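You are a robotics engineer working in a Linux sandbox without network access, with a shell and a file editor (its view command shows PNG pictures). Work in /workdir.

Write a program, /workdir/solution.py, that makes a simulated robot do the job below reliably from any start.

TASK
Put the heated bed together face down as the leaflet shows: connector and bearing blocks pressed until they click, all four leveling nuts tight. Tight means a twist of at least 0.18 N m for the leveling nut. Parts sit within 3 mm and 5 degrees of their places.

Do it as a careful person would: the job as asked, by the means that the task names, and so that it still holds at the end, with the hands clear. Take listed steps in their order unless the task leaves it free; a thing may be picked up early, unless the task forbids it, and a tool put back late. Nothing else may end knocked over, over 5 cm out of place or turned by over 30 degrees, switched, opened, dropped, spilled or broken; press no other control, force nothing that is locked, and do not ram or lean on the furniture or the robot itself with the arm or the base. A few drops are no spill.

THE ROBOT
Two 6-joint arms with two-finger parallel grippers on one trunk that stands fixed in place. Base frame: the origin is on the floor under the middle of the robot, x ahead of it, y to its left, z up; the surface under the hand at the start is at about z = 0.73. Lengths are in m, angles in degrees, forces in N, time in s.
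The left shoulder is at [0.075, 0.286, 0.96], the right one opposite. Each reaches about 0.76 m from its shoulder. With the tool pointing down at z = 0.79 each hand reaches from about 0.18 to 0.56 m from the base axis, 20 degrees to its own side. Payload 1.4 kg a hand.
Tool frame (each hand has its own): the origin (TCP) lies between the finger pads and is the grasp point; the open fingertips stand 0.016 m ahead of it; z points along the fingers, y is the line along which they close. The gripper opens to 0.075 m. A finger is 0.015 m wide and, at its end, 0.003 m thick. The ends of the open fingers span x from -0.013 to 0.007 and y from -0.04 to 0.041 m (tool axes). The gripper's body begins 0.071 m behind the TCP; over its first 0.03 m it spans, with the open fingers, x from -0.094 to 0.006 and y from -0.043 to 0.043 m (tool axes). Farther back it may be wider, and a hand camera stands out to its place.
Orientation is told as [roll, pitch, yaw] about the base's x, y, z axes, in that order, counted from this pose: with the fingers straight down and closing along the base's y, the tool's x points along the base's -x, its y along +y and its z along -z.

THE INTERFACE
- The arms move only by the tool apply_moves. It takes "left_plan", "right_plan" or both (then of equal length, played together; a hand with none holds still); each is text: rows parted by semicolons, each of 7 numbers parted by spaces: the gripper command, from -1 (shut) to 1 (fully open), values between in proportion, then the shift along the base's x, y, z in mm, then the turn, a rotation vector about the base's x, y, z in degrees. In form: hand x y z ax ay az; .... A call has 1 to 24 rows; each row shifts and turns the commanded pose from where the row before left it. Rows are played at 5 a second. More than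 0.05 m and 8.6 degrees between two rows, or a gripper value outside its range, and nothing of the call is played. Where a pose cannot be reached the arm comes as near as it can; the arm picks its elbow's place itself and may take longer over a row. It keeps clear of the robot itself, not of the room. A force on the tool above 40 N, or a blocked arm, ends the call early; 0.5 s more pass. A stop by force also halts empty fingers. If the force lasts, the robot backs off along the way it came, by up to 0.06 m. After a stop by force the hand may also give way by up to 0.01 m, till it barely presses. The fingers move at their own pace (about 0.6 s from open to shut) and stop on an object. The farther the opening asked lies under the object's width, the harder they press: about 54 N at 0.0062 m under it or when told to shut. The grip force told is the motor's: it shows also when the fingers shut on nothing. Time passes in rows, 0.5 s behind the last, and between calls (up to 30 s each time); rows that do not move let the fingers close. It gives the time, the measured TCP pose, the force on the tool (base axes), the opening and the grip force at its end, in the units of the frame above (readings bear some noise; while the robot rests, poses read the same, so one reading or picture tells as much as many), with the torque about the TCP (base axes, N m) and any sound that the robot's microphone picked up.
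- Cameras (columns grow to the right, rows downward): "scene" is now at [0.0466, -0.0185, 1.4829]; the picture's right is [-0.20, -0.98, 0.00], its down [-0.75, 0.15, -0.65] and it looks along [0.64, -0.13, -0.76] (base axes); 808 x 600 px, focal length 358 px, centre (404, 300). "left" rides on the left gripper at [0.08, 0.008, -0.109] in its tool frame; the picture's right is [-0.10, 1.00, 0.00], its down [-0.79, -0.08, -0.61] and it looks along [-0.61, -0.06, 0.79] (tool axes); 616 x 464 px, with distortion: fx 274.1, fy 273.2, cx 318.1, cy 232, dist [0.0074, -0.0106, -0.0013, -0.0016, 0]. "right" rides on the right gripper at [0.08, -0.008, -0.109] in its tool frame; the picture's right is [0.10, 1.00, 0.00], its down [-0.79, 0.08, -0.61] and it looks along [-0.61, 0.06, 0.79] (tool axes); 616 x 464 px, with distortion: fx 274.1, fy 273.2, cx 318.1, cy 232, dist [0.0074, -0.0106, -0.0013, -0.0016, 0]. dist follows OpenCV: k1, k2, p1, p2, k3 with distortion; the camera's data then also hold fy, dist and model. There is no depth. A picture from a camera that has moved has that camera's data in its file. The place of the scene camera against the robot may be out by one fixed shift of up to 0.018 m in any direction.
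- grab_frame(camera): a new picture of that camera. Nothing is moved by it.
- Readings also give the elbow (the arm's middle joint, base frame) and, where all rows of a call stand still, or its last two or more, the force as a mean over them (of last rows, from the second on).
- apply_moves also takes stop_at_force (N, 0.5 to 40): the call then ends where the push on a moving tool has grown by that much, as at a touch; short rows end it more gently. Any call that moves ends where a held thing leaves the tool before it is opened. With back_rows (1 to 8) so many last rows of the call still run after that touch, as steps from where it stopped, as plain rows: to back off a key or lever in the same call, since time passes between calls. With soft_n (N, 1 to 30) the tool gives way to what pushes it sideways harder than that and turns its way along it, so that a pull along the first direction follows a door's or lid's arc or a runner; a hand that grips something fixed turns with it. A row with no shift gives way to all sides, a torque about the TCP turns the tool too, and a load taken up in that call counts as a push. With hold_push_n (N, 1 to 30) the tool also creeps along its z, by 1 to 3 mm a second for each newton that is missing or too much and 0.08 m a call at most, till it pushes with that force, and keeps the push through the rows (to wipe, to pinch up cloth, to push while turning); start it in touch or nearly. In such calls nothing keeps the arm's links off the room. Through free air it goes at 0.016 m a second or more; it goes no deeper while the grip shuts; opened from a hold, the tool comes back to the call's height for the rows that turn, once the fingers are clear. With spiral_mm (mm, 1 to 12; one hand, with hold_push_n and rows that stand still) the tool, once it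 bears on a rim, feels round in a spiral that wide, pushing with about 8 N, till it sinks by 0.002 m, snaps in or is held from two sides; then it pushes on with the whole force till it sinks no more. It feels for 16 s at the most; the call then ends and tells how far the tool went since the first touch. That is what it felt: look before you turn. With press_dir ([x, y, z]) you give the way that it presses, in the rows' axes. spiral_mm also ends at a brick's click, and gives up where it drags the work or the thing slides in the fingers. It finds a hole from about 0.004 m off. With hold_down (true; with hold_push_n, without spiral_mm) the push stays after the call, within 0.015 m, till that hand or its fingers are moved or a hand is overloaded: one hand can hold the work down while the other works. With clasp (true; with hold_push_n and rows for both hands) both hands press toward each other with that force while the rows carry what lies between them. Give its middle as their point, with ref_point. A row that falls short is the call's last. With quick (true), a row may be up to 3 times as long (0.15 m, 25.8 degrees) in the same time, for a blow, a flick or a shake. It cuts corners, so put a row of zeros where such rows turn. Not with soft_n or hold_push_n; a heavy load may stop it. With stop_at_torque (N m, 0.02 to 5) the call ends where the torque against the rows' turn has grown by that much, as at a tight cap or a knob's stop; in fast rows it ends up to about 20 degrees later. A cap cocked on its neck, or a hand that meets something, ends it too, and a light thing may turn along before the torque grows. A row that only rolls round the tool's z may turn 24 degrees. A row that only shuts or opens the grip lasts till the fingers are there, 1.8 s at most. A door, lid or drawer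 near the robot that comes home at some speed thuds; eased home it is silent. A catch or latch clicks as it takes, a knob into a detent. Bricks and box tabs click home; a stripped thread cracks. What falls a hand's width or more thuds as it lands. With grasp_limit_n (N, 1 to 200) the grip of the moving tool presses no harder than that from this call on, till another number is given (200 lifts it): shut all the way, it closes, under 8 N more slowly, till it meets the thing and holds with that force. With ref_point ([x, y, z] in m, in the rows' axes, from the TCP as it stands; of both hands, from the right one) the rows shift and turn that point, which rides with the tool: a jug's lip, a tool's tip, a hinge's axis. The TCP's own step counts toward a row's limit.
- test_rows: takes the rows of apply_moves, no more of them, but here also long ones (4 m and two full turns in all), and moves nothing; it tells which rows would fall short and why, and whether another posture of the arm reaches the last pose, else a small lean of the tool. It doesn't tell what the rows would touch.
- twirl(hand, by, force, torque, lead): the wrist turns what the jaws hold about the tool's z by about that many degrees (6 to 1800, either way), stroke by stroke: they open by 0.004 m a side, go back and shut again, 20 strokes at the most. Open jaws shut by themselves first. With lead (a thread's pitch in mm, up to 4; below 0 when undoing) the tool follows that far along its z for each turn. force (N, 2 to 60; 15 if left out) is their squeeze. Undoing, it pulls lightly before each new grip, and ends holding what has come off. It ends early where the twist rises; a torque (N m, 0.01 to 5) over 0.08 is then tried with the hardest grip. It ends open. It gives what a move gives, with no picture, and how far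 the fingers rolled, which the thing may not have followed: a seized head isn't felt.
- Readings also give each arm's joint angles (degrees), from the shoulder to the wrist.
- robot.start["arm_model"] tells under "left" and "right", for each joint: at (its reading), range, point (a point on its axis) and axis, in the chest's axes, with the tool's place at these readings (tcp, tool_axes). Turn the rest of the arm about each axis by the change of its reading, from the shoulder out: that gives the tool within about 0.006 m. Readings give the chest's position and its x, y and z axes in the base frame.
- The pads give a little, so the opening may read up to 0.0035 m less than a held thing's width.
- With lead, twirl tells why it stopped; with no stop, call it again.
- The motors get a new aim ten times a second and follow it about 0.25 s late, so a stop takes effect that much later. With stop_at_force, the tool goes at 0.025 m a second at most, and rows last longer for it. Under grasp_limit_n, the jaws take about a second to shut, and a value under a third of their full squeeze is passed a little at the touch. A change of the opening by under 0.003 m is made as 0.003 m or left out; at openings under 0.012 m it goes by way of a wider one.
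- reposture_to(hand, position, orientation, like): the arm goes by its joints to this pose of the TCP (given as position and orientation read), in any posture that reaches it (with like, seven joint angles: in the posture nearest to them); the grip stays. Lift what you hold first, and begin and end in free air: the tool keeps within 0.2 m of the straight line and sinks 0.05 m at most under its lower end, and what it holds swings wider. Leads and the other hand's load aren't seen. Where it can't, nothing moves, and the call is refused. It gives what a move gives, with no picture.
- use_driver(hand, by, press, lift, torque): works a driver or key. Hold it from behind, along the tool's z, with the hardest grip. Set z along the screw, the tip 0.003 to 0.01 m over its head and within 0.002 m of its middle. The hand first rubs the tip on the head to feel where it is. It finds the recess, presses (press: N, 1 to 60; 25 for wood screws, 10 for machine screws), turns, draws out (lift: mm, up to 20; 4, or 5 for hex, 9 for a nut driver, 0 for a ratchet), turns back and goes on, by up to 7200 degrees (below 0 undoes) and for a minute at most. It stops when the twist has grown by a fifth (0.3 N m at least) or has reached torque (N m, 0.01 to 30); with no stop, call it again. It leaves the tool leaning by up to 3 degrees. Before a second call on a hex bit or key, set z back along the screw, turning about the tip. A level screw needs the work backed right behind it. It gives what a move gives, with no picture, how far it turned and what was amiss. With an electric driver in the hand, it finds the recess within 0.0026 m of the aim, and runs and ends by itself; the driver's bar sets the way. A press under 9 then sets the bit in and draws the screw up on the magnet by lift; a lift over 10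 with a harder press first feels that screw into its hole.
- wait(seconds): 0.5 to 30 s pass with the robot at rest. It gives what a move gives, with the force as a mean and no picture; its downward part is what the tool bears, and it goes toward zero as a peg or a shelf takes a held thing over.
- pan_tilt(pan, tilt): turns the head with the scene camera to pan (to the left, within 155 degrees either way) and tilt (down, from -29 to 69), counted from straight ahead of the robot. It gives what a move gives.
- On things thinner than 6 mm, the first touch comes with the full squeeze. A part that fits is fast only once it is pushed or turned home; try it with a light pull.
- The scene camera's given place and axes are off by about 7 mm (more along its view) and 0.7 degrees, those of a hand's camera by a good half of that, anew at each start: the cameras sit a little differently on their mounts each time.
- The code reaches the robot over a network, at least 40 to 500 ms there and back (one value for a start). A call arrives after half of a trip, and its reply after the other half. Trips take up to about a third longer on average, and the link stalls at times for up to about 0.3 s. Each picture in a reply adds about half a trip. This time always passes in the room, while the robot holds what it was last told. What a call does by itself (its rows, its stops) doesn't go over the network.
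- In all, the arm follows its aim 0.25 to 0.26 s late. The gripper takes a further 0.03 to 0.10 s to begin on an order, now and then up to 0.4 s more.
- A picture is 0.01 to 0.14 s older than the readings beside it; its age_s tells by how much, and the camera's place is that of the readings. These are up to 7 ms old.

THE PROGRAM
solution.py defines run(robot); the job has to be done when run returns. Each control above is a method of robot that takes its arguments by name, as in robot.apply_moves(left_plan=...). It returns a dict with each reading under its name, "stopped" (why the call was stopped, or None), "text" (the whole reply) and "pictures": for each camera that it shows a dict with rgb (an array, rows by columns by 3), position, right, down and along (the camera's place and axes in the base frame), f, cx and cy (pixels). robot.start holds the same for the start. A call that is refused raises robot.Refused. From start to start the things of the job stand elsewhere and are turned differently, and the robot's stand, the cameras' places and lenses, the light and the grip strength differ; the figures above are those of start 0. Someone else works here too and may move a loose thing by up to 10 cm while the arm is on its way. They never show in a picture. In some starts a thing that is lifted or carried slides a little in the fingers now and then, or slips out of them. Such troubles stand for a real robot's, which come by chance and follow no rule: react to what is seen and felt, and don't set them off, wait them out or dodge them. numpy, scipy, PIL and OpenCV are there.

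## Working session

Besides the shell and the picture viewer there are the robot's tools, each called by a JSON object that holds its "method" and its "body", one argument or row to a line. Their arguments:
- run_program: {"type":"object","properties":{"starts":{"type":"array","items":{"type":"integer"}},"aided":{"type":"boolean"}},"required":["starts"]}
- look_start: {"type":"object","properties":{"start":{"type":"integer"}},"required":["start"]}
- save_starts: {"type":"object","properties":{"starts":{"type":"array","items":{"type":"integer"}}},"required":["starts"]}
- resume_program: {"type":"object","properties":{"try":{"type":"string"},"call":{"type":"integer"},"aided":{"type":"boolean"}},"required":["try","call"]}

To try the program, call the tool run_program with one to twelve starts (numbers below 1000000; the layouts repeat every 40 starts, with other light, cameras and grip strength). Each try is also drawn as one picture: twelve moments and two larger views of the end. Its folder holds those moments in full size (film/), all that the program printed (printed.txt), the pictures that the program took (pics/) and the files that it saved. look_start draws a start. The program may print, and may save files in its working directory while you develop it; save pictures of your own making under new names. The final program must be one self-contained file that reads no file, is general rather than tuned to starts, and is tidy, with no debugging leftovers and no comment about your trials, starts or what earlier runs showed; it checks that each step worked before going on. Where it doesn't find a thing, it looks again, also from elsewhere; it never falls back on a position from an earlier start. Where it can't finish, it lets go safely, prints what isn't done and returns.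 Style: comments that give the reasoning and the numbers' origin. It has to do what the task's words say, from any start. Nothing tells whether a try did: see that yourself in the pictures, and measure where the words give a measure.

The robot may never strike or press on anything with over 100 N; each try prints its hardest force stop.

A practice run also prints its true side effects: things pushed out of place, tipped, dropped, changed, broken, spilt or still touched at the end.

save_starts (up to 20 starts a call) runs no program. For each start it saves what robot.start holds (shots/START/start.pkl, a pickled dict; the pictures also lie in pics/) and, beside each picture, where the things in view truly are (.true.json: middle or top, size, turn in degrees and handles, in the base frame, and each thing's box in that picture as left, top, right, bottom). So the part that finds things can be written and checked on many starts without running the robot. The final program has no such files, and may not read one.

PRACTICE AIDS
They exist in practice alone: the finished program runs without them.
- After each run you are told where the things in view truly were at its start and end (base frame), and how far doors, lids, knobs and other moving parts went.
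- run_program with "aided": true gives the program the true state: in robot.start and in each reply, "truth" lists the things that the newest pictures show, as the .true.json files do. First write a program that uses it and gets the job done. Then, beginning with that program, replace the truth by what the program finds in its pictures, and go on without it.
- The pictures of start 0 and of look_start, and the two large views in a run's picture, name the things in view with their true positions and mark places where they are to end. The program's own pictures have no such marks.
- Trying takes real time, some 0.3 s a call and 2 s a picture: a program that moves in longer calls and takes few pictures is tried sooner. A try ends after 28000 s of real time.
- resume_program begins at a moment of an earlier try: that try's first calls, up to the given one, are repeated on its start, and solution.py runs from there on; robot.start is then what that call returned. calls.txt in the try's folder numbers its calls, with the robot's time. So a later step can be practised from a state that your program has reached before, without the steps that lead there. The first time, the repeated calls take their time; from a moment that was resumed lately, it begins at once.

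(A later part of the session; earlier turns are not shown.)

```bash
cd /workdir; cat src/70_grasps.py src/75_handling.py
```

```text
# ---------------------------------------------------------------------------
# Choosing how to hold a part. One grip has to suit both where it lies and where
# it goes; if none does, the part is set down in between, the other way up, turned,
# or where the other arm can take it.
# ---------------------------------------------------------------------------

class Terrain:
    """What stands on the table, as maps with cells of 1 mm: for each height, how far it is to the nearest thing
    that reaches higher. Things count as solid right down, so where the hand has room it can also come and go
    straight from above. things: (shape, pose). bold: the hand keeps only a third of its usual distance."""

    CORNER, CELLS = np.array([0.05, -0.65]), (850, 1300)

    def __init__(self, things, bold=False):
        self.bold = bold
        solids = [apply(T, solid) for shape, T in [*things, (ARM_STAND, np.eye(4))] for solid in shape.solids]
        tops = np.array([max(round(2 * solid[:, 2].max() / MM) * MM / 2, TABLE_Z + MM) for solid in solids])
        self.levels, free = np.r_[TABLE_Z, np.unique(tops)], np.ones(self.CELLS, np.uint8)
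        self.maps = np.zeros((len(self.levels) + 1, *self.CELLS), np.uint8)  # in half mm
        self.maps[-1] = 255
        for i in range(len(self.levels) - 1, 0, -1):
            for solid in itertools.compress(solids, tops == self.levels[i]):
                outline = ((solid[:, :2] - self.CORNER)[:, ::-1] / MM * 16).round().astype(np.int32, order="C")
                cv2.fillConvexPoly(free, cv2.convexHull(outline), 0, shift=4)
            self.maps[i] = cv2.convertScaleAbs(cv2.distanceTransform(free, cv2.DIST_L2, 5), alpha=2)

    def distance(self, points):
        cells = np.clip(((points[..., :2] - self.CORNER) / MM).round(), 0, np.subtract(self.CELLS, 1)).astype(int)
        return self.maps[np.searchsorted(self.levels, points[..., 2]), cells[..., 0], cells[..., 1]] * (MM / 2)

    def room(self, tools, opening):
        """For an array of tool poses, by how much the hand could be off sideways without touching anything."""
        points, beside, below = gripper_points(round(opening / MM))
        beside, below, rooms = beside / (3 if self.bold else 1), below / (3 if self.bold else 1), []
        for T in np.array_split(np.asarray(tools), len(tools) // 1000 + 1):
            rooms.append((self.distance(apply_all(T, points) - below[:, None] * UP) - beside).min(1))
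        return np.concatenate(rooms)

    def best_opening(self, T, width):
        """The opening that leaves the fingers most room inside and outside, and that room."""
        openings = np.minimum(width + np.array([4, 6, 8, 11, 14, 18, 23, 28]) * MM, FULL_OPENING)
        rooms = np.array([self.room([T], opening)[0] for opening in openings])
        best = (rooms + 0.1 * openings).argmax()
        return openings[best], rooms[best]


class Grips:
    """All ways to pinch a kind of part, as arrays by pinch and by the tool's tilt about the closing line.
    tool: the tool's pose on the part. point, width: what is pinched. cost: less is firmer. firm: good for mounting.
    bold: also with the very tips and edges of the pads, which will do to get a part into the open."""

    TILTS = rad(np.arange(0, 360, 6))
    # How far the fingertips go past the point and how far beside it they are, in mm.
    FIRM, SLIGHT = [(2.5, 0), (4.5, 0), (7, 0), (10, 0)], [(1, 0), (1.5, -3.5), (1.5, 3.5), (4, -4), (4, 4)]

    def __init__(self, kind, bold):
        pinches = []
        for turn, width, points in kind.holds:
            skin, _, _ = gripper_points(round(width + 6))
            ways = itertools.product(points.items(), (0, 180) if kind.period else (0,), self.FIRM + self.SLIGHT * bold)
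            for (point, cost), side, (past, aside) in ways:
                axes = [tool_axes(rad(turn + side), tilt) for tilt in self.TILTS]
                tools = np.array([pose(R, (point + R @ (aside, 0, past - 16)) * MM) for R in axes])
                clear = [kind.shape.distance(apply(T, skin)).min() > 2 * MM for T in tools]
                costs = np.where(clear, cost + 4 / past + 0.5 * abs(aside), np.inf)
                pinches.append((tools, np.array(point) * MM, width * MM, costs, (past, aside) in self.FIRM))
        self.tool, self.point, self.width, self.cost, self.firm = map(np.array, zip(*pinches))


grips_for = functools.lru_cache(None)(Grips)


def twins(kind, T):
    """The poses in which the part looks the same as at T. For round parts, those with their y about level."""
    if not kind.period:
        T = T @ pose(rot_z(math.atan2(T[2, 1], T[2, 0])))
    poses = [T @ pose(rot_z(turn)) for turn in np.arange(0, 2 * np.pi - 1e-6, kind.period or rad(15))]
    if kind in (SHORT_SPACER, TALL_SPACER) and T[2, 2] < 0.9:
        poses += [P @ pose(rot_x(np.pi), 2 * kind.shape.centre) for P in poses]
    return [P for P in poses if kind.period or abs(P[2, 1]) < 0.25]


def posture_costs(arm, tools, bold=False):
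    """For an array of tool poses: infinite unless the arm can be there and 35 mm above; else a cost that grows
    near the joints' limits, and as the wrist leaves its stiffest place, which is over the fingertips."""
    q = np.array([arm.joints(tools), arm.joints(shifted(tools, 35 * MM * UP))])
    spare = np.nan_to_num(np.minimum(q - JOINT_LOW, JOINT_HIGH - q), nan=-1).min(0)
    slant = np.arccos(np.clip(-tools[:, 2, :3] @ unit(WRIST_TO_TCP), -1, 1))
    costs = (np.exp(-spare / rad(12)).sum(1) + (slant / rad(30)) ** 2 + (q[0, :, 4] / rad(45)) ** 2
             + (tools[:, 2, 1] / 0.2) ** 2)
    return np.where((spare > -0.6 * RESERVE * bold).all(1), costs, np.inf)


def stance_costs(cell, grips, poses, terrain, gaps=(4, 7, 11), weight=0.4):
    """What it costs to have the hand on the part at these poses, by arm, pose, pinch and tilt.
    gaps: between pad and part, in mm; the best counts. weight: how much the arm's posture matters."""
    poses = np.array(poses)
    costs = np.full((2, len(poses), *grips.cost.shape), np.inf, np.float32)
    for i, (tools, width) in enumerate(zip(grips.tool, grips.width)):
        # Beyond a tilt of 55 degrees the camera is in the table.
        upward = poses[:, 2, :3] @ tools[:, :3, 1:3]
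        steep = (upward[..., 1] < -0.57) & (np.abs(upward[..., 0]) < 0.55)
        tilt, at = np.nonzero(steep & np.isfinite(grips.cost[i, :, None]))
        T = poses[at] @ tools[tilt]
        postures = np.array([posture_costs(arm, T, terrain.bold) * weight for arm in cell.arms.values()])
        for arm, failed in cell.mishaps[-4:]:
            alike = (T[:, :3, :3] * failed[:3, :3]).sum((1, 2)) > 1 + 2 * math.cos(rad(20))
            postures[SIDES.index(arm.side)] += 2 * alike
        some = np.isfinite(postures).any(0)
        room = np.max([terrain.room(T[some], min(width + 2 * gap * MM, FULL_OPENING)) for gap in gaps], axis=0)
        tight = np.where(room > MM, 3 * np.exp((MM - room) / (1.5 * MM)) + 0.5 * np.exp(-room / (8 * MM)), np.inf)
        costs[:, at[some], i, tilt[some]] = postures[:, some] + tight
    return costs


def free_places(cell, kind, terrain):
    """Level places with room around them, spread over what the arms reach well. They are on the board or on
    the 9 cm of table before its middle, as the table ends or other things lie further off."""
    local = np.stack(np.meshgrid(np.arange(-0.34, 0.341, 0.01), np.arange(-0.24, 0.141, 0.01), 0), -1).reshape(-1, 3)
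    points = apply(cell.board, local)
    points[:, 2] = ground(cell.board, points)
    room = terrain.distance(points + MM * UP) - kind.shape.radius
    usable = (np.abs((np.abs(local[:, :2]) - BOARD_HALF).max(1)) > kind.shape.radius + 8 * MM) & (room > 14 * MM)
    usable &= (local[:, 1] > -BOARD_HALF[1]) | (np.abs(local[:, 0]) < 0.22)
    # The white connector is seen better on the board than on the white table.
    costs = np.where(usable, -2 * np.minimum(room, 0.05) + 0.02 * (kind is CONNECTOR) * (points[:, 2] < BOARD_Z), 9)
    wishes = [(0.33, 0)] + [(x, out * y) for x, y in ((0.36, 0.08), (0.34, 0.2), (0.45, 0.22), (0.42, 0.34))
                            for out in (1, -1)]
    best = {(costs + np.linalg.norm(points[:, :2] - wish, axis=1)).argmin() for wish in wishes}
    return [points[i] for i in sorted(best) if usable[i]]


def stations(cell, kind, terrain):
    """The poses in which a part can be set down; and for each the number of its station, which twins share."""
    poses, numbers = [], []
    for place, rest in itertools.product(free_places(cell, kind, terrain), kind.rests):
        for turn in headings(kind, rest, rad(30)):
            T = pose(rot_z(turn) @ rest)
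            T = shifted(T, place - np.r_[apply(T, kind.shape.centre)[:2], lowest(kind, T)])
            number = len(poses)
            poses += twins(kind, T)
            numbers += [number] * (len(poses) - number)
    return np.array(poses), np.array(numbers)


class Carry:
    """One move of a part. start, goal: its poses. final: the goal is the one asked for, not a station."""

    def __init__(self, arm, grips, pinch, tilt, start, goal, final, cost, bold):
        self.arm, self.start, self.goal, self.final, self.cost, self.bold = arm, start, goal, final, cost, bold
        self.tool, self.point, self.width = grips.tool[pinch, tilt], grips.point[pinch], grips.width[pinch]


# The hand can tilt by 48 degrees one way and 36 the other before it meets the table, not quite enough to stand
# a part up. So a part may be set down leaning by one or two steps of tilt, from which it drops onto its foot.
LEANS = {0: 0.0, 1: 0.6, -1: 0.6, 2: 1.8, -2: 1.8}
REGRIP_COST = 1.5


def next_carry(cell, part, goals=None, reserved=(), bold=False):
    """The first carry on the cheapest way to one of the goal poses, by way of three stations at most. Without
    goals, the part only has to get off the reserved things. bold: in taking it; that is tried if nothing else does."""
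    kind, grips, starts = part.kind, grips_for(part.kind, bold), twins(part.kind, part.pose)
    takes = stance_costs(cell, grips, starts, Terrain(cell.things(), bold))
    terrain = Terrain(cell.things(part) + list(reserved))
    finals = stance_costs(cell, grips, goals, terrain, (2,), 1.0) if goals else np.full_like(takes, np.inf)
    first, direct = takes.min(1) + grips.cost, np.where(grips.firm[:, None], finals.min(1), np.inf)
    onward = direct  # by arm and grip: the cost of all that follows once the part is held that way
    if np.isfinite(first).any() and not (first + direct).min() < (direct + grips.cost).min() + 2 * REGRIP_COST:
        poses, numbers = stations(cell, kind, terrain)
        if len(poses):
            stances = stance_costs(cell, grips, poses, terrain, (8,))
            puts = functools.reduce(np.minimum, (np.roll(stances, -lean, -1) + cost for lean, cost in LEANS.items()))
            puts += REGRIP_COST + 0.5 * (poses[:, 2, 2] < 0.99)[:, None, None]
            for _ in range(3):
                rest = np.full(len(poses), np.inf if goals else 0.0)
                np.minimum.at(rest, numbers, (stances + (grips.cost + onward)[:, None]).min((0, 2, 3)))
                via = puts + rest[numbers, None, None].astype(np.float32)
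                onward = np.minimum(direct, via.min(1))
    a, pinch, tilt = best = np.unravel_index((first + onward).argmin(), first.shape)
    if not np.isfinite((first + onward)[best]):
        if not bold:
            return next_carry(cell, part, goals, reserved, True)
        raise Trouble(f"no grip brings the {kind.name} to its place")
    final = bool(direct[best] <= onward[best])
    if final:
        goal = goals[finals[a, :, pinch, tilt].argmin()]
    else:
        at = via[a, :, pinch, tilt].argmin()
        lean = min(LEANS, key=lambda n: stances[a, at, pinch, (tilt + n) % len(Grips.TILTS)] + LEANS[n])
        goal = poses[at] @ grips.tool[pinch, (tilt + lean) % len(Grips.TILTS)] @ inverse(grips.tool[pinch, tilt])
        goal = shifted(goal, (lowest(kind, poses[at]) - lowest(kind, goal)) * UP)
    start = starts[takes[a, :, pinch, tilt].argmin()]
    return Carry(cell.arms[SIDES[a]], grips, pinch, tilt, start, goal, final, (first + onward)[best] + 5 * bold, bold)


def within_grasp(cell, part, things, bold=False):
    """Whether a hand could take the part if only these things stood about."""
    grips, terrain = grips_for(part.kind, bold), Terrain(things, bold)
    return np.isfinite(stance_costs(cell, grips, twins(part.kind, part.pose), terrain)).any()


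# ---------------------------------------------------------------------------
# Taking and setting down. Squeezes are in N: a light one first, so that a part is
# centred rather than flipped; a firm one, in which parts do not slide; and the
# hardest, for pressing.
# ---------------------------------------------------------------------------

LIGHT, FIRM, HARDEST = 10, 35, 200
TCP, TIPS = np.zeros(3), np.array([0, 0, 16 * MM])


def grips_it(arm, width):
    """The pads give by up to 3.5 mm; a part that sits askew reads a little wider."""
    return -5 * MM < arm.opening - width < 2.5 * MM


def hover_over(arm, terrain, T, opening, least):
    """Brings the open hand over T, at least that high and with 9 mm of room, which a glide's end needs."""
    heights = least + np.arange(0, 50, 4) * MM
    ways = [shifted(T, height * UP) for height in heights if arm.solve(shifted(T, height * UP), -RESERVE) is not None]
    if not ways:
        raise Trouble(f"the {arm.side} hand does not reach {T[:3, 3].round(2)}")
    travel(arm, arm.reach(ways[np.minimum(terrain.room(ways, opening), 9 * MM).argmax()]), exact=True)


def descend(arm, T, room):
    """Straight down to T. A glide may stray by some mm; with less room than that the way is made in pulses."""
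    if room > 9 * MM:
        straight(arm, T, free=True)
    else:
        for height in np.arange(-arm.gap(T, TCP)[2], 3 * MM, -5 * MM):
            arm.aim(shifted(T, height * UP), TCP, (max(0.4 * room, MM), rad(3), rad(3)), (-2 * MM, 2 * MM), 4)
    settle(arm, T)


def settle(arm, T):
    arm.aim(T, TCP, (1.2 * MM, rad(2.5), rad(2.5)), (-1.2 * MM, 0.9 * MM), 5)


def fit_held(sight, expected, point, fresh, swings):
    """The pose of a part that is pinched at that point of its own, and how well it fits. The pads leave it two
    ways to move: to slide between them, and to swing about the closing line. fresh: they have just shut on it.
    swings: from which to search the whole length of the pads."""
    closing, pinch = sight.view.tool[:3, 1], apply(expected, point)
    level = unit(np.cross(closing, UP))
    axes = np.array([level, closing, np.cross(level, closing)]).T  # level between the pads, across them, up
    doubt = functools.partial(spread, axes=axes, lever=apply(expected, sight.shape.centre) - pinch)
    if fresh:  # it still stands on the table
        starts = [shifted(expected, axes @ (a, b, 0) * MM) for a in np.arange(-3, 3.1, 0.75) for b in range(-2, 3)]
        start = max(starts, key=lambda T: sight.score(T) - 0.015 * norm((T - expected)[:3, 3]) / MM)
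        return refine([sight], start, doubt((0.7, 1, 0.02), (0.1, 0.1, 0.4)), reaches=(3, 2, 1.5))
    # What lies behind the part draws its edges this way and that, so only a clear gain counts; for a swing, which
    # a single picture tells least, a larger one.
    fits = [(sight.score(expected) + 0.09, expected, sight.score(expected))]
    starts = [(expected, 0.04, (0.05, 0.3, 0.4))]
    for swing in swings:
        swung = turned(expected, rot(closing * swing), pinch)
        slides = (shifted(swung, axes[:, 2] * slide) for slide in np.arange(-12, 6.1, 0.75) * MM)
        starts.append((max(slides, key=sight.score), 0, (0.1, 0.5, 1)))
    for (start, bonus, shift), turn in itertools.product(starts, (0.1, 2)):
        T, score = refine([sight], start, doubt(shift, (0.2, turn, 0.2)), reaches=(3, 2, 1.5))
        change = difference(T @ pose(p=point), expected @ pose(p=point))
        slide, swing = norm(change[:3]) / MM, deg(norm(change[3:]))
        fits.append((score + bonus - 0.007 * slide - 0.004 * swing - min(0.04 * swing, 0.1), T, score))
    return max(fits, key=lambda fit: fit[0])[1:]


class Hold:
    """A part in a hand. seen: its pose in the hand camera's axes, which no error of the arm's model touches."""

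    def __init__(self, cell, part, carry):
        self.cell, self.part, self.carry, self.arm, self.kind = cell, part, carry, carry.arm, part.kind
        # The squeeze has turned the part square to the pads and centred it, more exactly than a picture tells.
        T = inverse(self.arm.tool()) @ part.pose
        pinch, square = apply(T, carry.point), turn_onto(T[:3, :3] @ carry.tool[:3, 1], np.eye(3)[1])
        self.on_tool = shifted(turned(T, square, pinch), -pinch * (0, 1, 0))
        self.seen = inverse(self.arm.camera()) @ self.pose
        self.view = self.first_score = None
        self.felt = False  # whether a touch has told its distance from the camera
        self.earlier_sounds = len(cell.sounds)

    @property
    def snapped(self):
        """Whether the part has been heard to snap in, and not to pop out again."""
        return self.cell.sounds[self.earlier_sounds:][-1:] in (["snap"], ["click"])

    @property
    def pose(self):
        return self.arm.tool() @ self.on_tool

    @property
    def point(self):
        return self.on_tool[:3, 3]

    def tool_for(self, T):
        return T @ inverse(self.on_tool)

    def suits(self, tool, terrain):
        """Whether the hand reaches that pose and has room there."""
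        return self.arm.solve(tool, -RESERVE) is not None and terrain.room([tool], self.carry.width)[0] > -MM

    def look(self, slid=False, **options):
        """Measures the part in the fingers, and the plate in the same picture. Gives the part's pose.
        slid: it may have slid or swung, being carried or pressed."""
        if not grips_it(self.arm, self.carry.width):
            raise Trouble(f"the {self.kind.name} has slipped out of the fingers")
        fresh, swings = self.view is None, []
        view = self.view = self.cell.look(self.arm, [(self.kind.shape, self.pose)], **options)
        sight, expected = Sight(view, self.kind, self.cell.assembly()), view.pose @ self.seen
        if not fresh:  # chance edges can pass for a swung part, so that is tried only if it fits less well than it did
            kept = sight.score(expected) / self.first_score
            swings = rad(np.arange(-27, 28, 9)) if kept < 0.5 + 0.25 * slid else [0.0] * slid
        T, score = fit_held(sight, expected, self.carry.point, fresh, swings)
        self.first_score = self.first_score or max(score, FITS)
        shot(view, self.kind, T, f'{score:.2f} {view.on_plate}')  #D
        P('   look', score, view.on_plate, 'S' * options.get('strained', 0), 'moved', sighted(self, difference(T, expected)), len(swings), truth_gap(self.cell, Part(self.kind, T)))  #D
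        if score < 0.15:
            raise Trouble(f"the {self.kind.name} does not sit in the fingers as it should")
        self.seen, self.part.pose = inverse(view.pose) @ T, T
        if options.get("strained"):
            self.on_tool = self.on_tool @ inverse(expected) @ T
        else:
            self.on_tool = inverse(self.arm.tool()) @ T
        return T

    def misjudged(self, off, doubt):
        """A picture tells the part's distance from the camera only to some 1.5 mm. Touching something tells more:
        off is how far it was last seen from where it must be, doubt how well that is known in x, y and z (mm).
        Gives the slide along the line of sight that makes up for it."""
        ray, weights = unit(self.part.centre - self.view.eye), np.array(doubt, float) ** -2
        prior = (0.5 if self.felt else 1.5) ** -2
        return ray * np.clip(-(ray * weights) @ off / ((ray * weights) @ ray + prior), -4 * MM, 4 * MM)

    def correct(self, slide):
        self.part.pose = shifted(self.part.pose, slide)
        self.seen = inverse(self.view.pose) @ self.part.pose
        self.on_tool = shifted(self.on_tool, self.view.tool[:3, :3].T @ slide)
        P('   depth fix', slide * 1e3)  #D

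    def loosen(self, place):
        """Opens the fingers a little for a moment, in which the part settles at that place on the plate."""
        self.arm.set_opening(self.carry.width + 3 * MM)
        self.arm.set_opening(0)
        self.view = self.cell.look(self.arm, [(self.kind.shape, self.pose)], strained=True, at_plate=True)
        self.part.pose = self.cell.plate @ place
        self.seen, self.on_tool = (inverse(T) @ self.part.pose for T in (self.view.pose, self.view.tool))
        P('  loosened', self.arm.opening * 1e3, self.view.on_plate, truth_gap(self.cell, self.part))  #D

    def travel(self, tool):
        travel(self.arm, self.arm.reach(tool), apply(self.on_tool, self.kind.shape.corners), exact=True)

    def lift(self, height):
        """Straight up, or down, by that much."""
        if self.snapped:
            raise Trouble(f"the {self.kind.name} is fast, and would take the bed along")
        return straight(self.arm, shifted(self.arm.tool(), height * UP), 4 * MM)

    def let_go(self):
        """Opens as far as there is room, and leaves straight upwards. The part has to be entered where it is."""
        opening, _ = Terrain(self.cell.things()).best_opening(self.arm.tool(), self.carry.width)
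        self.arm.set_opening(opening)
        self.cell.hold = None
        rise(self.arm, 35 * MM)


def measure_again(cell, arm, part, reach):
    """Sets a loose part's place right by a picture from where the hand is. False unless it shows within reach."""
    view, kind = cell.look(arm), part.kind
    doubt = spread((2, 2, 0.02), (0.02, 0.02, 3))  # a single picture tells nothing new of height and lean
    sights = [Sight(view, kind, cell.assembly())]
    starts = [part.pose, *likely_poses(sights, [part.pose[:3, :3]], part.centre, reach, 1)]
    (T, score), other = (refine(sights, start, doubt) for start in starts)
    T, score = other if other[1] > score + 0.05 else (T, score)
    P('  take', kind.name, score, mmdeg(difference(T, part.pose)), view.on_plate, 'open', arm.opening * 1e3, truth_gap(cell, Part(kind, T))); shot(view, kind, T, f'take {score:.2f}')  #D
    if score > 0.3:
        part.pose = T
    return score > 0.3


def take(cell, part, carry):
    """Picks the part up. It is measured once more from above, as it may have been moved, and from between the
    fingers, where the camera's own place no longer matters."""
    arm, kind, part.pose = cell.use(carry.arm), part.kind, carry.start
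    terrain = Terrain(cell.things(), carry.bold)
    opening, room = terrain.best_opening(part.pose @ carry.tool, carry.width)
    arm.set_opening(opening, LIGHT)
    cell.doubtful.append(part)
    tips = hand_points(part.pose @ carry.tool, opening)[:, 2].min()
    hover_over(arm, terrain, part.pose @ carry.tool, opening, highest(kind, part.pose) + 5 * MM - tips)
    if not measure_again(cell, arm, part, 9 * MM):
        raise Trouble(f"the {kind.name} is no longer where it was")
    descend(arm, part.pose @ carry.tool, room)
    measure_again(cell, arm, part, 5 * MM)
    settle(arm, part.pose @ carry.tool)
    arm.set_opening(0)
    arm.set_opening(0, FIRM)
    P('  shut', arm.opening * 1e3, carry.width * 1e3, arm.reading('grip_force'))  #D
    if not grips_it(arm, carry.width):
        arm.set_opening(opening)
        raise Trouble(f"the fingers did not get hold of the {kind.name}")
    cell.loose.remove(part)
    hold = cell.hold = Hold(cell, part, carry)
    hold.look()
    rise(arm, 25 * MM)
    return hold


def set_down(hold, goal):
    """Sets the part down at that pose, with the hand as it was planned, and makes sure how it came to lie."""
    cell, arm, kind = hold.cell, hold.arm, hold.kind
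    planned, terrain = goal @ hold.carry.tool, Terrain(cell.things())
    hold.travel(shifted(planned, 20 * MM * UP))
    with contextlib.suppress(Trouble):  # however it sits, this is the way to put it right
        hold.look(slid=True)
    # If the part has swung in the fingers, the hand makes up for that as far as it has room.
    swing = rotvec(hold.tool_for(goal)[:3, :3] @ planned[:3, :3].T)
    for share in (1, 0.6, 0.3, 0):
        tool = turned(planned, rot(share * swing), goal[:3, 3])
        tool = shifted(tool, (lowest(kind, goal) - lowest(kind, tool @ hold.on_tool)) * UP)
        if hold.suits(tool, terrain):
            break
    straight(arm, shifted(tool, 6 * MM * UP), 5 * MM)
    arm.aim(tool, hold.point, (3 * MM, rad(2), rad(8)), (1.5 * MM, 6 * MM), 4)
    arm.lower(3 * MM - arm.gap(tool, hold.point)[2], hold.point)
    P('  set', mmdeg(difference(hold.pose, goal)))  #D
    hold.part.pose = hold.pose
    cell.loose.append(hold.part)
    cell.doubtful.append(hold.part)
    hold.let_go()
    cell.loose.remove(hold.part)
    part = examine(cell, kind, hold.part.centre, thorough=True)
    if part is None:
        raise Trouble(f"the {kind.name} is not where it was set down")
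    return part
```

```bash
cd /workdir; cat src/60_cell.py src/65_survey.py src/50_moves.py
```

```text
# ---------------------------------------------------------------------------
# The work place: what is where, and looking.
# ---------------------------------------------------------------------------

class Cell:
    def __init__(self, robot):
        self.robot = robot
        self.sounds = []     # all snaps and pops so far
        self.arms = {side: Arm(robot, side, self.sounds) for side in SIDES}
        self.gauge = self.board = self.working = None
        self.calibrated = False
        self.hold = None     # the part in a hand
        self.loose = []      # the parts that lie about
        self.doubtful = []   # those of them that have to be looked at anew
        self.mounted = []    # the parts that are in place, with their poses on the plate
        self.begun = set()   # the numbers of the steps for which a part has been brought to the plate
        self.fixtures = []   # (shape, pose) of what else is in the way
        self.mishaps = []    # (arm, its tool's pose) at which something has gone wrong

    @property
    def plate(self):
        return self.gauge.plate

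    def assembly(self, but=None):
        return [(PLATE, self.plate)] + [(p.kind.shape, self.plate @ p.pose) for p in self.mounted if p is not but]

    def furniture(self):
        return [(BOARD, self.board), (LEAFLET, self.board)] + self.fixtures

    def things(self, but=None):
        """(shape, pose) of all that is on the table."""
        loose = [(part.kind.shape, part.pose) for part in self.loose if part is not but]
        return self.furniture() + self.assembly() + loose

    def nearer_arm(self, point):
        return self.arms["left" if point[1] > 0 else "right"]

    def use(self, arm):
        park(self.arms[SIDES[1 - SIDES.index(arm.side)]])
        self.working = arm
        return arm

    def grab(self, camera):
        reply = self.robot.grab_frame(camera=camera)
        self.sounds += heard(reply)
        return View(reply["pictures"][camera])

    def scene(self):
        for arm in self.arms.values():
            park(arm)
        return self.grab("scene")

    def snap(self, arm):
        """A hand camera's picture, posed by the arm's model, with the hand's own outline marked."""
        view = self.grab(arm.side)
        view.arm, view.state, view.opening = arm, arm.state(), arm.opening
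        self.mark_hand(view)
        return view

    def mark_hand(self, view):
        view.pose = view.arm.camera(view.state)
        view.hand = inverse(view.pose) @ view.arm.tool(view.state)
        view.free[3:-3, 3:-3] = 1
        for side in (1, -1):
            view.cover(apply(view.tool, finger(view.opening, side) * MM), 3 if view.arm.calibrated else 14)
        view.cover(apply(view.tool, np.array(list(itertools.product((-94, 8), (-45, 45), (-58, -75)))) * MM), 6)

    def spot_plate(self):
        """The plate's rough pose from the scene camera, which looks other ways if the plate does not show."""
        for pan, tilt in ((0, 60), (15, 50), (-15, 68)):
            self.robot.pan_tilt(pan=pan, tilt=tilt)
            view = self.scene()
            T, contrast = search_plate(view)
            if contrast > 0.35:
                if self.board is None:
                    self.note_board([view])
                return T @ pose(rot_z(socket_side(view, T).argmax() * np.pi / 2))
        raise Trouble("the bed plate is not to be seen")

    def note_board(self, views):
        self.board = find_board(views)
        for arm in self.arms.values():
            arm.obstacles = [(ARM_STAND, np.eye(4)), (LEAFLET, inverse(self.board))]

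    def settle_socket(self, views):
        scores = sum(socket_side(view, self.plate) for view in views)
        self.gauge.plate = self.plate @ pose(rot_z(scores.argmax() * np.pi / 2))

    def gauge_poses(self, arm):
        """Joints from which the plate is in view, drawn so that they differ as much as working poses do."""
        random, centre, out = np.random.default_rng(1), self.plate[:3, 3], []
        camera = View(self.robot.start["pictures"][arm.side])
        for _ in range(3000):
            turn, tilt, lean = rad(random.uniform((-80, -25, -25), (80, 35, 25)))
            place = np.r_[centre[:2] + random.uniform((-0.36, -0.33), (0.0, 0.33)), random.uniform(0.85, 0.95)]
            T = pose(tool_axes(bearing(arm, place) + turn, tilt, lean), place)
            camera.pose = T @ arm.mount
            pixel = camera.project(centre)
            if 130 < pixel[0] < 490 and 60 < pixel[1] < 215 and norm(camera.eye - centre) < 0.4:
                q, points = arm.solve(T, rad(3)), hand_points(T)
                if q is not None and points[:, 2].min() > SAFE_Z + 0.02 and not crowded(arm, points, 45 * MM):
                    out.append(q)
        return out

    def calibrate(self):
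        """Shows each camera the plate from nine poses, each as unlike the earlier ones as can be."""
        self.gauge, views = Gauge(self.arms, self.spot_plate()), []
        for arm in self.arms.values():
            poses, visited, good = np.array(self.gauge_poses(self.use(arm))), [], 0
            while good < 9:
                if len(visited) > 16 or not len(poses):
                    raise Trouble(f"the {arm.side} camera does not see the plate well enough")
                weights = (2, 1, 1, 1.5, 1.5, 0.7)  # for how far each joint ranges
                apart = [np.linalg.norm((poses - q) * weights, axis=1) for q in visited]
                worth = np.min(apart, axis=0) if visited else -np.linalg.norm(poses - poses.mean(0), axis=1) * 5
                visited.append(poses[(worth - 0.15 * np.abs(poses - arm.q).max(1)).argmax()])
                travel(arm, visited[-1])
                views.append(self.snap(arm))
                good += bool(self.gauge.update(arm, views[-1]))
            arm.calibrated = True
        # The first pictures were weighed about a poor guess, so all are gone through once more.
        self.gauge.forget()
        for view in views:
            self.mark_hand(view)
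            self.gauge.update(view.arm, view)
        for view in views:
            self.mark_hand(view)
        self.settle_socket(views)
        with contextlib.suppress(Trouble):  # else the board stays where the scene camera has seen it
            self.note_board(views)
        self.calibrated = True

    def look(self, arm, held=(), **options):
        """A picture from where the arm is; the plate, if in view, sets it and the arm's model right.
        held: (shape, pose) of what is in the hand."""
        view = self.snap(arm)
        covers = [(PLATE, pose(p=-2 * MM * UP))] + [(part.kind.shape, part.pose) for part in self.mounted]
        covers += [(shape, inverse(self.plate) @ T) for shape, T in held]
        carriage = next((part.pose for part in self.mounted if part.kind is CARRIAGE), None)
        view.on_plate = self.gauge.update(arm, view, covers, carriage, **options)
        return view

    def look_at(self, arm, points, earlier=(), distance=0.0):
        """A picture of a point, or of at least a third of several, from a side that the earlier pictures did not
        take: a close one, or from that distance one of all around."""
        points = np.reshape(points, (-1, 3))
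        point = points.mean(0)
        screens = [(shape, T) for shape, T in self.assembly() if shape.distance(apply(inverse(T), [point]))[0] > 4 * MM]

        def cost(option):
            q, eye = option[0], option[1][:3, 3]
            apart = min([angle_between(eye - point, view.eye - point) for view in earlier] + [rad(50)])
            hidden = max(3 * covered(points, eye, screens).mean() - 2, 0)
            slant = abs(angle_between(eye - point, UP) - rad(20 if distance else 35))
            return norm(eye - point) + 0.1 * slant - 0.3 * apart + 0.03 * norm(q - arm.q) + 0.3 * hidden

        for aside in rad([22, 8] if distance else [8, 28]):
            options = viewpoints(arm, point, aside, distance)
            if options:
                travel(self.use(arm), min(options, key=cost)[0])
                if arm.opening < 30 * MM:  # the fingers would hide too much
                    arm.set_opening(60 * MM)
                return self.look(arm)
        raise Trouble(f"the {arm.side} camera cannot be brought near {point.round(2)}")

    def check_plate(self):
        """Makes sure where the plate lies, even if it has been moved far."""
        for shift, turn in ((3, 3), (12, 8), (12, 3)):
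            anew = (shift, turn) == (12, 3)
            if anew:
                T = self.spot_plate()
                quarters = round((heading(self.plate) - heading(T)) / (np.pi / 2))
                self.gauge.plate = T @ pose(rot_z(quarters * np.pi / 2))
            self.gauge.loosen(shift * MM, rad(turn))
            views, centre = [], self.plate[:3, 3]
            for _ in range(2):
                views.append(self.look_at(self.nearer_arm(centre), centre, views, 0.26))
            if all(view.on_plate for view in views):
                if anew and not self.mounted:
                    self.settle_socket(views)
                return
        raise Trouble("the bed plate is not to be made out")


# ---------------------------------------------------------------------------
# Keeping track of the loose parts, which may also be dropped or moved by others.
# ---------------------------------------------------------------------------

FITS = 0.38  # a part's edges match with 0.5 to 1, anything else with under 0.2


def missing(cell, kind):
    return kind.count - sum(part.kind is kind for part in cell.loose + cell.mounted)


def known_parts(cell):
    return cell.loose + [Part(part.kind, cell.plate @ part.pose) for part in cell.mounted]


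def examine(cell, kind, point, thorough=False):
    """Looks closely at the point from two sides. If that leaves a doubt, or with thorough shows nothing, also from
    a third. A part of this kind that is there is entered among the loose ones and returned."""
    arm = cell.nearer_arm(point)
    blockers = [(shape, T) for shape, T in cell.assembly() if norm(T[:3, 3] - point) < shape.radius + 0.06]
    views = [cell.look_at(arm, point)]
    for last in (False, True):
        views.append(cell.look_at(arm, point, views))
        T, score, clear = fit_part(kind, views, cell.board, point, blockers, last)
        part = Part(kind, T)
        P('examine', kind.name, last, score, point * 1e3, part.centre * 1e3, 'tilt', deg(angle_between(T[:3, 2], UP)), truth_gap(cell, part)); shot(views[-1], kind, T, f'ex {score:.2f}')  #D
        if any(p.kind is kind and norm(p.centre - part.centre) < max(10 * MM, 1.3 * kind.spot * (p not in cell.loose))
               for p in known_parts(cell)):  # it is one that is known already
            return None
        if score > FITS and (last or (clear and score > FITS + 0.1)):
            cell.loose.append(part)
            if kind is CARRIAGE and not cell.fixtures:
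                cell.fixtures.append((RAILS, T))
            return part
        if score < 0.22 and not thorough:
            break
    return None


def overview(cell, attempt):
    """Three wide pictures of each half of the board and what lies round it; at each attempt from elsewhere."""
    random, views = np.random.default_rng(attempt), []
    for out, arm in zip((-1, 1), cell.arms.values()):
        for x, y in ((0.08, -0.14), (0.31, -0.13), (0.2, 0.08)):
            point = apply(cell.board, np.r_[(out * x, y) + random.uniform(-0.06, 0.06, 2) * (attempt > 0), 0])
            point[0] = max(point[0], 0.28)
            if viewpoints(arm, point, rad(22), 0.3):
                views.append(cell.look_at(arm, point, distance=0.3))
    for view, part in itertools.product(views, cell.mounted):
        if part.kind is not CARRIAGE:  # being higher than the table, they would show as spots beside their places
            view.cover(apply(cell.plate @ part.pose, part.kind.shape.corners), 2)
    return views


def survey(cell, attempts=2):
    """Brings the list of loose parts up to date. Parts that still show where they were are taken as unmoved."""
    for attempt in range(len(cell.mishaps), len(cell.mishaps) + attempts):
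        kinds = [kind for kind in KINDS if sum(part.kind is kind for part in cell.mounted) < kind.count]
        found = spots(overview(cell, attempt), cell.board, kinds) if kinds else {}
        for kind, candidates in found.items():
            places = [point for _, point in candidates]
            P('spots', kind.name, [(round(float(s), 2), *(p[:2] * 1e3).round().astype(int).tolist()) for s, p in candidates[:kind.count + 2]])  #D
            for part in [part for part in cell.loose if part.kind is kind]:
                if part in cell.doubtful or all(norm((point - part.centre)[:2]) > 15 * MM for point in places):
                    cell.loose.remove(part)
                    places.insert(0, part.centre)
            misses = []
            for point in places:
                taken = [p for p in known_parts(cell) if norm((p.centre - point)[:2]) < (p.kind.spot or 0.02) + 5 * MM]
                if missing(cell, kind) and len(misses) < 4 and not taken:
                    if all(norm(point - other) > 10 * MM for other in misses):
                        if not examine(cell, kind, point, thorough=attempt > 0):
                            misses.append(point)
        cell.doubtful = []
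        if not any(missing(cell, kind) for kind in KINDS):
            return


# ---------------------------------------------------------------------------
# Getting about. One arm works at a time while the other waits at its side.
# ---------------------------------------------------------------------------

# The assembly's top is at 0.795; nothing else on the table is as tall.
SAFE_Z = 0.812
# The plate that carries both arms: it reaches 0.16 m ahead, at a height of 0.89 m.
ARM_STAND = Shape([(0, 160, -450, 450, 730, 905)], step=100)


def tool_axes(azimuth, tilt, lean=0.0):
    """Fingers down with the camera looking towards azimuth, then tilted that way, then leaned sideways."""
    return rot_z(azimuth) @ rot_y(-tilt) @ rot_x(lean) @ POINTING_DOWN


def bearing(arm, point):
    return math.atan2(point[1] - ARM_BASE[arm.side][1], point[0] - ARM_BASE[arm.side][0])


def hand_points(T, opening=FULL_OPENING):
    return apply(T, gripper_points(round(opening / MM))[0])


def crowded(arm, points, margin=25 * MM):
    return any(shape.distance(apply(T, points)).min() < margin for shape, T in arm.obstacles)


def eased(n):
    """n shares of a way that begins and ends gently."""
    t = np.arange(1, n + 1) / n
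    return 0.5 * t + 0.5 * t * t * (3 - 2 * t)


def straight(arm, goal, step=8 * MM, **options):
    """Takes the tool along a straight way, by about that step a row."""
    start = arm.tool()
    gap = difference(goal, start)
    n = int(max(norm(gap[:3]) / step, norm(gap[3:]) / rad(6))) + 1
    return arm.glide([arm.reach(moved(start, gap * t)) for t in eased(n)], **options)


def upwards(arm, q, height, step):
    """The joints on the way straight up from q; where the reach ends, the shoulder alone does the rest."""
    start, way = arm.tool(arm.state(q)), [q]
    for t in eased(int(height / step) + 1):
        above = arm.solve(shifted(start, height * t * UP), -1.2 * RESERVE)
        if above is None:
            left = start[2, 3] + height * t - arm.tool(arm.state(way[-1]))[2, 3]
            above = way[-1] + np.eye(6)[1] * left / jacobian(arm.side, way[-1])[2, 1]
        way.append(above)
    return way[1:]


def rise(arm, height):
    arm.glide(upwards(arm, arm.q, height, 8 * MM))


def travel(arm, q, load=np.zeros((0, 3)), exact=False):
    """Goes to these joints over the top of everything. load: the corners of what is held, in the tool's axes.
    exact: fine work follows, which even a small shift of the robot's command would spoil."""
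    points = np.vstack([gripper_points(round(arm.opening / MM))[0], load])

    def lifted(q, z):
        """The shoulder is drawn back until the hand is high and clear enough, which no reach can hinder."""
        for _ in range(6):
            T = arm.tool(arm.state(q))
            world = apply(T, points)
            short = max(z - world[:, 2].min(), 0.02 * crowded(arm, world))
            if short < 2 * MM:
                break
            q = q - np.eye(6)[1] * short / max(0.2, norm((T[:3, 3] - ARM_BASE[arm.side])[:2]))
        return q

    def risen(q):
        """The way straight up from these joints to the safe height."""
        height = SAFE_Z - apply(arm.tool(arm.state(q)), points)[:, 2].min()
        return [q] + (upwards(arm, q, height, 15 * MM) if height > 4 * MM else [])

    up, down = risen(arm.q), risen(q)[::-1]
    gap = down[0] - up[-1]
    shift = difference(chain(arm.side, down[0])[0], chain(arm.side, up[-1])[0])
    n = int(max(np.abs(gap).max() / rad(6), norm(shift[:3]) / 0.03, norm(shift[3:]) / rad(6))) + 1
    across = [lifted(up[-1] + gap * t, SAFE_Z) for t in eased(n)]
    if not arm.glide(up[1:] + across + down[1:] + [q], free=True):
        raise Trouble(f"the {arm.side} arm was stopped on its way: {arm.reply['stopped']}")
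    if exact or arm.adrift or (np.abs(arm.q - q) > 1.5 * LAG + rad(0.5)).any():
        arm.anchor(q)


def park(arm):
    """Beside the table's near corner, out of the scene camera's way and of the other arm's."""
    out = 1 if arm.side == "left" else -1
    q = arm.reach(pose(tool_axes(out * rad(15), 0), (0.29, out * 0.43, 0.96)))
    if np.abs(q - arm.q).max() > rad(5):
        travel(arm, q)


def viewpoints(arm, point, aside, least):
    """Joints and camera poses that show the point from the safe height and at least that far off, by the angle
    aside clear of the fingertips."""
    out = []
    for turn, tilt in itertools.product(rad(np.arange(-75, 76, 25)), rad(np.arange(-24, 41, 8))):
        T = pose(tool_axes(bearing(arm, point) + turn, tilt))
        eye = (T @ arm.mount)[:3, 3]
        ray = rot(T[:3, 1] * aside) @ unit(-eye)
        nearest = (SAFE_Z + 2 * MM - hand_points(T)[:, 2].min() + eye[2] - point[2]) / max(-ray[2], 0.05)
        for distance in max(nearest, least) + np.array([0, 0.04, 0.09]):
            there = shifted(T, point - distance * ray - eye)
            q = arm.solve(there)
            if distance < 0.45 and q is not None and not crowded(arm, hand_points(there)):
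                out.append((q, there @ arm.mount))
                break
    return out
```

```bash
cd /workdir; cat tmp/mock.py; cat tmp/rl.py; ls shots | head -50 | tr '\n' ' '
```

```text
"""dry run of the whole job with perfect perception: finds python errors, reach failures, collisions, time"""
import sys,time,json,glob,pickle,traceback,os
src=''.join(open(f).read() for f in sorted(glob.glob('/workdir/src/*.py')))
exec(src); exec(open('/workdir/dev/tools.py').read())
VERB=os.environ.get('V'); OUT=[]
def P(*a,file='log'):
    if file!='log': return
    if VERB: print(*[round(float(x),2) if isinstance(x,(float,np.floating)) else x for x in a],flush=True)
    if a[0]=='=====': OUT.append(f"{KEY[[k for k in KINDS if k.name==a[2]][0]][:4]}{'' if a[3] else '~'}{a[6][0]}{a[5]:.0f}")
    if a[0]=='===== aside': OUT.append(f'aside:{a[1][:4]}{a[2]:.0f}')
    if a[0]=='drag': OUT.append('DRAG')
    if a[0]=='  spanner': OUT.append(f'[{a[1][0]}{a[4]:.0f}/{a[6]-a[7]:.0f}]')
    if a[0]=='TROUBLE': OUT.append(f'\n   TROUBLE({a[1]}; {a[3]})')
def shot(*a,**k): pass
def checkpoint(c,n):
    if sum('TROUBLE' in o for o in OUT)>1: raise KeyError('two troubles')
def truth_gap(*a): return ''
class Refused(Exception): pass
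rng=np.random.default_rng(0)
class Mock:
    Refused=Refused
    def __init__(s,n):
        s.start=pickle.load(open(f'/workdir/shots/{n}/start.pkl','rb')); s.time=0; s.calls=0; s.pics=0; s.width=0; s.sound=''; s.turn=0; s.tz=.07; s.cell=None; s.key=None
        s.q={d:read_joints(d,s.start) for d in SIDES}; s.cmd={d:read_tool(d,s.start) for d in SIDES}; s.open={d:.075 for d in SIDES}
    def reply(s,stopped=None):
        s.calls+=1; r={'time':round(s.time,1),'stopped':stopped,'text':'heard: '+s.sound}; s.sound=''
        for d in SIDES:
            q=s.q[d]; T=chain(d,q)[0]; R=T[:3,:3]@POINTING_DOWN; g=1 if d=='right' else -1
            r.update({d+'_position':T[:3,3].tolist(),d+'_orientation':deg([math.atan2(R[2,1],R[2,2]),-math.asin(R[2,0]),heading(R)]),d+'_opening':s.open[d],
              d+'_joint angles':deg([g*q[0],q[1],0,q[2],q[3],np.pi/2-g*q[4],-g*q[5]]),d+'_force':[0,0,0],d+'_wrist_torque':[0,0,s.tz],d+'_grip_force':0})
        return r
    def follow(s,d):
        q=joints_for(d,s.cmd[d]); q[5]=s.q[d][5]+(q[5]-s.q[d][5]+np.pi)%(2*np.pi)-np.pi
        if not np.isfinite(q).all() or (q<JOINT_LOW-rad([5,5,14,6,6,6])).any() or (q>JOINT_HIGH+rad(6)).any():
            OUT.append(f'\n   LIMIT({deg(q).round()} {[f.name for f in traceback.extract_stack()][-7:-3]})'); return
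        e=q-s.q[d]; s.q[d]=s.q[d]+np.sign(e)*np.maximum(np.abs(e)-LAG,0)
    def apply_moves(s,**k):
        d='left' if 'left_plan' in k else 'right'; rows=np.array([[float(v) for v in r.split()] for r in k[d+'_plan'].split(';')]); assert len(rows)<=24
        Ts=[]; stopped=None; names=[f.name for f in traceback.extract_stack()]
        for r in rows:
            assert norm(r[1:4])<=50 and norm(r[4:])<=8.6 and abs(r[0])<=1,r
            s.cmd[d]=moved(s.cmd[d],np.r_[r[1:4]*MM,rad(r[4:])]); q0=s.q[d][5]; s.follow(d); s.time+=.2; s.open[d]=max((r[0]+1)/2*.075,s.width-.0015 if r[0]<-.99 else 0)
            Ts.append(s.cell.arms[d].tool(s.cell.arms[d].state(s.q[d])))
            if 'stop_at_torque' in k:
                s.turn+=abs(q0-s.q[d][5])/2/np.pi
                if s.turn>6: stopped='torque'; s.cmd[d]=chain(d,s.q[d])[0]; break
        s.tz=s.tz+.03 if 'tighten' in names and len(rows)==2 else .07
        if 'press' in names: s.sound='snap'
        s.time+=.8
        if 'travel' in names and s.cell.board is not None:
            c=s.cell; things=c.things(); key=[(id(a),b.tobytes()) for a,b in things]
            if key!=s.key: s.key=key; s.terr=Terrain(things)
            room=s.terr.room(Ts,s.open[d]); 
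            if c.hold: room=np.minimum(room,[s.terr.distance(apply(T@c.hold.on_tool,c.hold.kind.shape.corners)).min()-1e-3 for T in Ts])
            if room[2:].size and room[2:].min()<0: OUT.append(f'\n   HIT({room.min()*1e3:.0f} row {room.argmin()}/{len(room)} at {Ts[room.argmin()][:3,3]*1e3} {names[-7:-4]})')
        return s.reply(stopped)
    def reposture_to(s,hand,position,orientation,like=None):
        r,p,y=rad(orientation); s.cmd[hand]=pose(rot_z(y)@rot_y(p)@rot_x(r)@POINTING_DOWN,position); s.follow(hand); s.time+=2.5; return s.reply()
def pulse(s,step):
    r=s.robot; r.q[s.side]=r.q[s.side]+step+(step!=0)*rng.normal(size=6)*PULSE_SCATTER*.7; r.cmd[s.side]=s.command=chain(s.side,s.q)[0]; r.time+=1.4; s.note(r.reply()); return True
Arm.pulse=pulse
_wob=Arm.wobble
def wobble(s,*a):
    _wob(s,*a); h=s.robot.cell.hold
    if h.kind is CONNECTOR:
        T=h.pose.copy(); T[:3,3]=apply(h.cell.plate,(.005,.06,.003)); s.robot.q[s.side]=s.reach(h.tool_for(T)); s.note(s.robot.reply()); s.robot.cmd[s.side]=s.command=chain(s.side,s.q)[0]
Arm.wobble=wobble
def look(c,arm,held=(),**k):
    v=View(c.robot.start['pictures'][arm.side]); v.pose,v.on_plate=arm.camera(),100; v.hand=inverse(v.pose)@arm.tool(); c.robot.pics+=1; c.robot.calls+=1; c.robot.time+=1; return v
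Cell.look=look
class Sight:
    def __init__(s,view,kind,b=()): s.view=view; s.kind=kind; s.shape=kind.shape
    def score(s,T): return .8
def refine(sights,T,doubt,**k):
    if 'screw_down' in [f.name for f in traceback.extract_stack()]: T=T.copy(); T[2,3]=PLATE_Z+.022+max(6-ROBOT[0].turn,0)*.0008
    return T,.8
def likely_poses(sights,turns,point,reach,count): return [pose(turns[0],point-turns[0]@sights[0].kind.shape.centre)]
def has_gone(c,p,v): return False
_take,_drag,_screw,_set=take,drag_plate,screw_down,set_down
def take(c,p,k): c.robot.width=k.width; return _take(c,p,k)
def drag_plate(c,g): c.robot.width=.006; return _drag(c,g)
def screw_down(c,n): c.robot.width=.038; c.robot.turn=0; return _screw(c,n)
_rake=rake
def rake(c,p):
    import types; c.robot.width=0; c.robot.last=types.SimpleNamespace(part=Part(p.kind,shifted(p.pose,.045*unit((ARM_BASE[c.nearer_arm(p.centre).side]-p.centre)*(1,1,0))))); OUT.append('RAKE'); return _rake(c,p)
def set_down(h,g): ROBOT[0].last=h; return _set(h,g)
def examine(c,kind,point,thorough=False):
    v=[c.look_at(c.nearer_arm(point),point)]; c.look_at(c.nearer_arm(point),point,v)
    T=c.robot.last.part.pose
    if kind.period==np.pi: T=max((T,T@pose(rot_z(np.pi))),key=lambda T:max((T[:3,:3]@r[2])[2] for r in kind.rests))
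    F=laid_flat(kind,T)
    if F is None:
        rest=max(kind.rests,key=lambda r:(T[:3,:3]@r[2])[2]); up=T[:3,:3]@rest[2]
        if not kind.period and abs(T[2,2])<.6: up=unit(UP-T[:3,2]*T[2,2])
        F=turned(T,turn_onto(up,UP),apply(T,kind.shape.centre))
    p=Part(kind,F); p.pose=shifted(F,(ground(c.board,p.centre)-lowest(kind,F))*UP); c.loose.append(p); return p
def survey(c,attempts=2):
    for p in c.loose:
        v=[c.look_at(c.nearer_arm(p.centre),p.centre)]; c.look_at(c.nearer_arm(p.centre),p.centre,v)
    c.doubtful=[]
def calibrate(c):
    n=c.robot.n; seen={}; c.robot.cell=c
    for f in glob.glob(f'/workdir/shots/{n}/pics/*.true.json'):
        d=json.load(open(f)); d=d if isinstance(d,list) else d.get('things',d)
        for t in d:
            if 'size' in t: seen[t['name'],tuple(t['centre'])]=t
    tr=list(seen.values()); g=lambda s:[t for t in tr if s in t['name']][0]
    t=g('bed plate'); c.gauge=Gauge(c.arms,pose(rot_z(rad(t['yaw'])),(*t['centre'][:2],PLATE_Z)))
    t=g('work board'); T=pose(rot_z(rad(t['yaw'])),(*t['centre'][:2],BOARD_Z)); c.board=T if T[0,1]>0 else T@pose(rot_z(np.pi))
    for t in tr:
        for k in KINDS:
            if KEY[k] in t['name']:
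                p=np.array(t['centre']); Rm=rot_z(rad(t['yaw'])); tilt=t['tilt']
                if tilt>60:
                    Rm=Rm@rot_x(np.pi/2)
                    if tilt>170: Rm=Rm@rot_x(np.pi/2)
                elif tilt>2: Rm=rot(np.cross(UP,board_edge(c.board,p)[1])*rad(tilt))@Rm
                T=pose(Rm,p-Rm@k.shape.centre); c.loose.append(Part(k,T))
                if k is CARRIAGE: c.fixtures.append((RAILS,T))
    for k in KINDS:   # what the start pictures do not show
        while missing(c,k)>0:
            pl=free_places(c,k,Terrain(c.things()))[-1]; c.loose.append(Part(k,pose(p=pl))); OUT.append('(+'+KEY[k]+')')
    for a in c.arms.values(): a.calibrated=True; a.obstacles=[(ARM_STAND,np.eye(4)),(LEAFLET,inverse(c.board))]
    c.calibrated=True
    c.robot.time+=100
Cell.calibrate=calibrate
if __name__=='__main__':
  for n in map(int,sys.argv[1:]):
    r=ROBOT[0]=Mock(n); r.n=n; OUT.clear(); t0=time.process_time()
    try:
        with contextlib.redirect_stdout(None if not VERB else sys.stdout): run(r)
    except Exception: traceback.print_exc()
    print(n,' '.join(OUT),f'| {r.time:.0f}s calls {r.calls} pics {r.pics} cpu {time.process_time()-t0:.0f}',flush=True)
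"""loading of runs: views with poses"""
import sys,glob,json,pickle,os
sys.path.insert(0,'/workdir/dev')
src=''.join(open(f).read() for f in sorted(glob.glob('/workdir/src/*.py')))
exec(''.join(l for l in src.splitlines(True) if not l.rstrip().endswith('#D'))); exec(open('/workdir/dev/tools.py').read())
def P(*a,file='log'):
    if file=='log': print(*[round(float(x),2) if isinstance(x,(float,np.floating)) else x for x in a])
def pic_files(run):
    calls=[int(l.split()[0]) for l in open(f'/workdir/runs/{run}/calls.txt') if 'grab_frame' in l]
    fs=sorted(glob.glob(f'/workdir/runs/{run}/pics/*.png'),key=lambda f:int(os.path.basename(f).split('_')[0])); fs=[f for f in fs if not os.path.basename(f).startswith('000')]
    return dict(zip(calls[-len(fs):],fs))
def read_view(f):
    p=json.load(open(f[:-4]+'.json')); p['rgb']=cv2.imread(f)[...,::-1].copy(); return View(p)
def looks(run,lo=0,hi=99999):
    arms=restore(None,sorted(glob.glob(f'/workdir/runs/{run}/c[01]*.pkl'))[-1]).arms
    fs=pic_files(run); f=open(f'/workdir/runs/{run}/looks.pkl','rb')
    while True:
        try: n,name,kind,T,vp,tool,op,side=pickle.load(f)
        except EOFError: return
        if lo<=n<=hi and n in fs:
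            v=read_view(fs[n]); v.pose,v.opening,v.call,v.name,v.kind,v.T,v.side=vp,op,n,name,named()[kind],T,side
            v.hand=inverse(arms[side].mount@moved(np.eye(4),arms[side].errors[MOUNT]))
            for s in (1,-1): v.cover(apply(v.tool,finger(op,s)*MM),3)
            yield v
def cell_at(run,call):
    cs=sorted(glob.glob(f'/workdir/runs/{run}/c[01]*.pkl'),key=lambda f:int(f[:-4].split('_')[-1]))
    cs=[c for c in cs if int(c[:-4].split('_')[-1])<=call] or cs[:1]
    return restore(None,cs[-1])
def posed_view(run,call,cell,opening=0.06,fs=None):
    f=(fs or pic_files(run))[call]; v=read_view(f); side='left' if 'left' in f else 'right'; arm=cell.arms[side]
    q=joints_for(side,v.pose@inverse(arm.mount)); v.arm,v.state,v.opening,v.call=arm,(q,weight_torques(side,q),np.zeros(6)),opening,call
    cell.mark_hand(v); return v
0 1 10 11 12 13 14 15 16 17 18 19 2 20 21 22 23 24 25 26 27 28 29 3 30 31 32 33 34 35 36 37 38 39 4 5 6 7 8 9 
```

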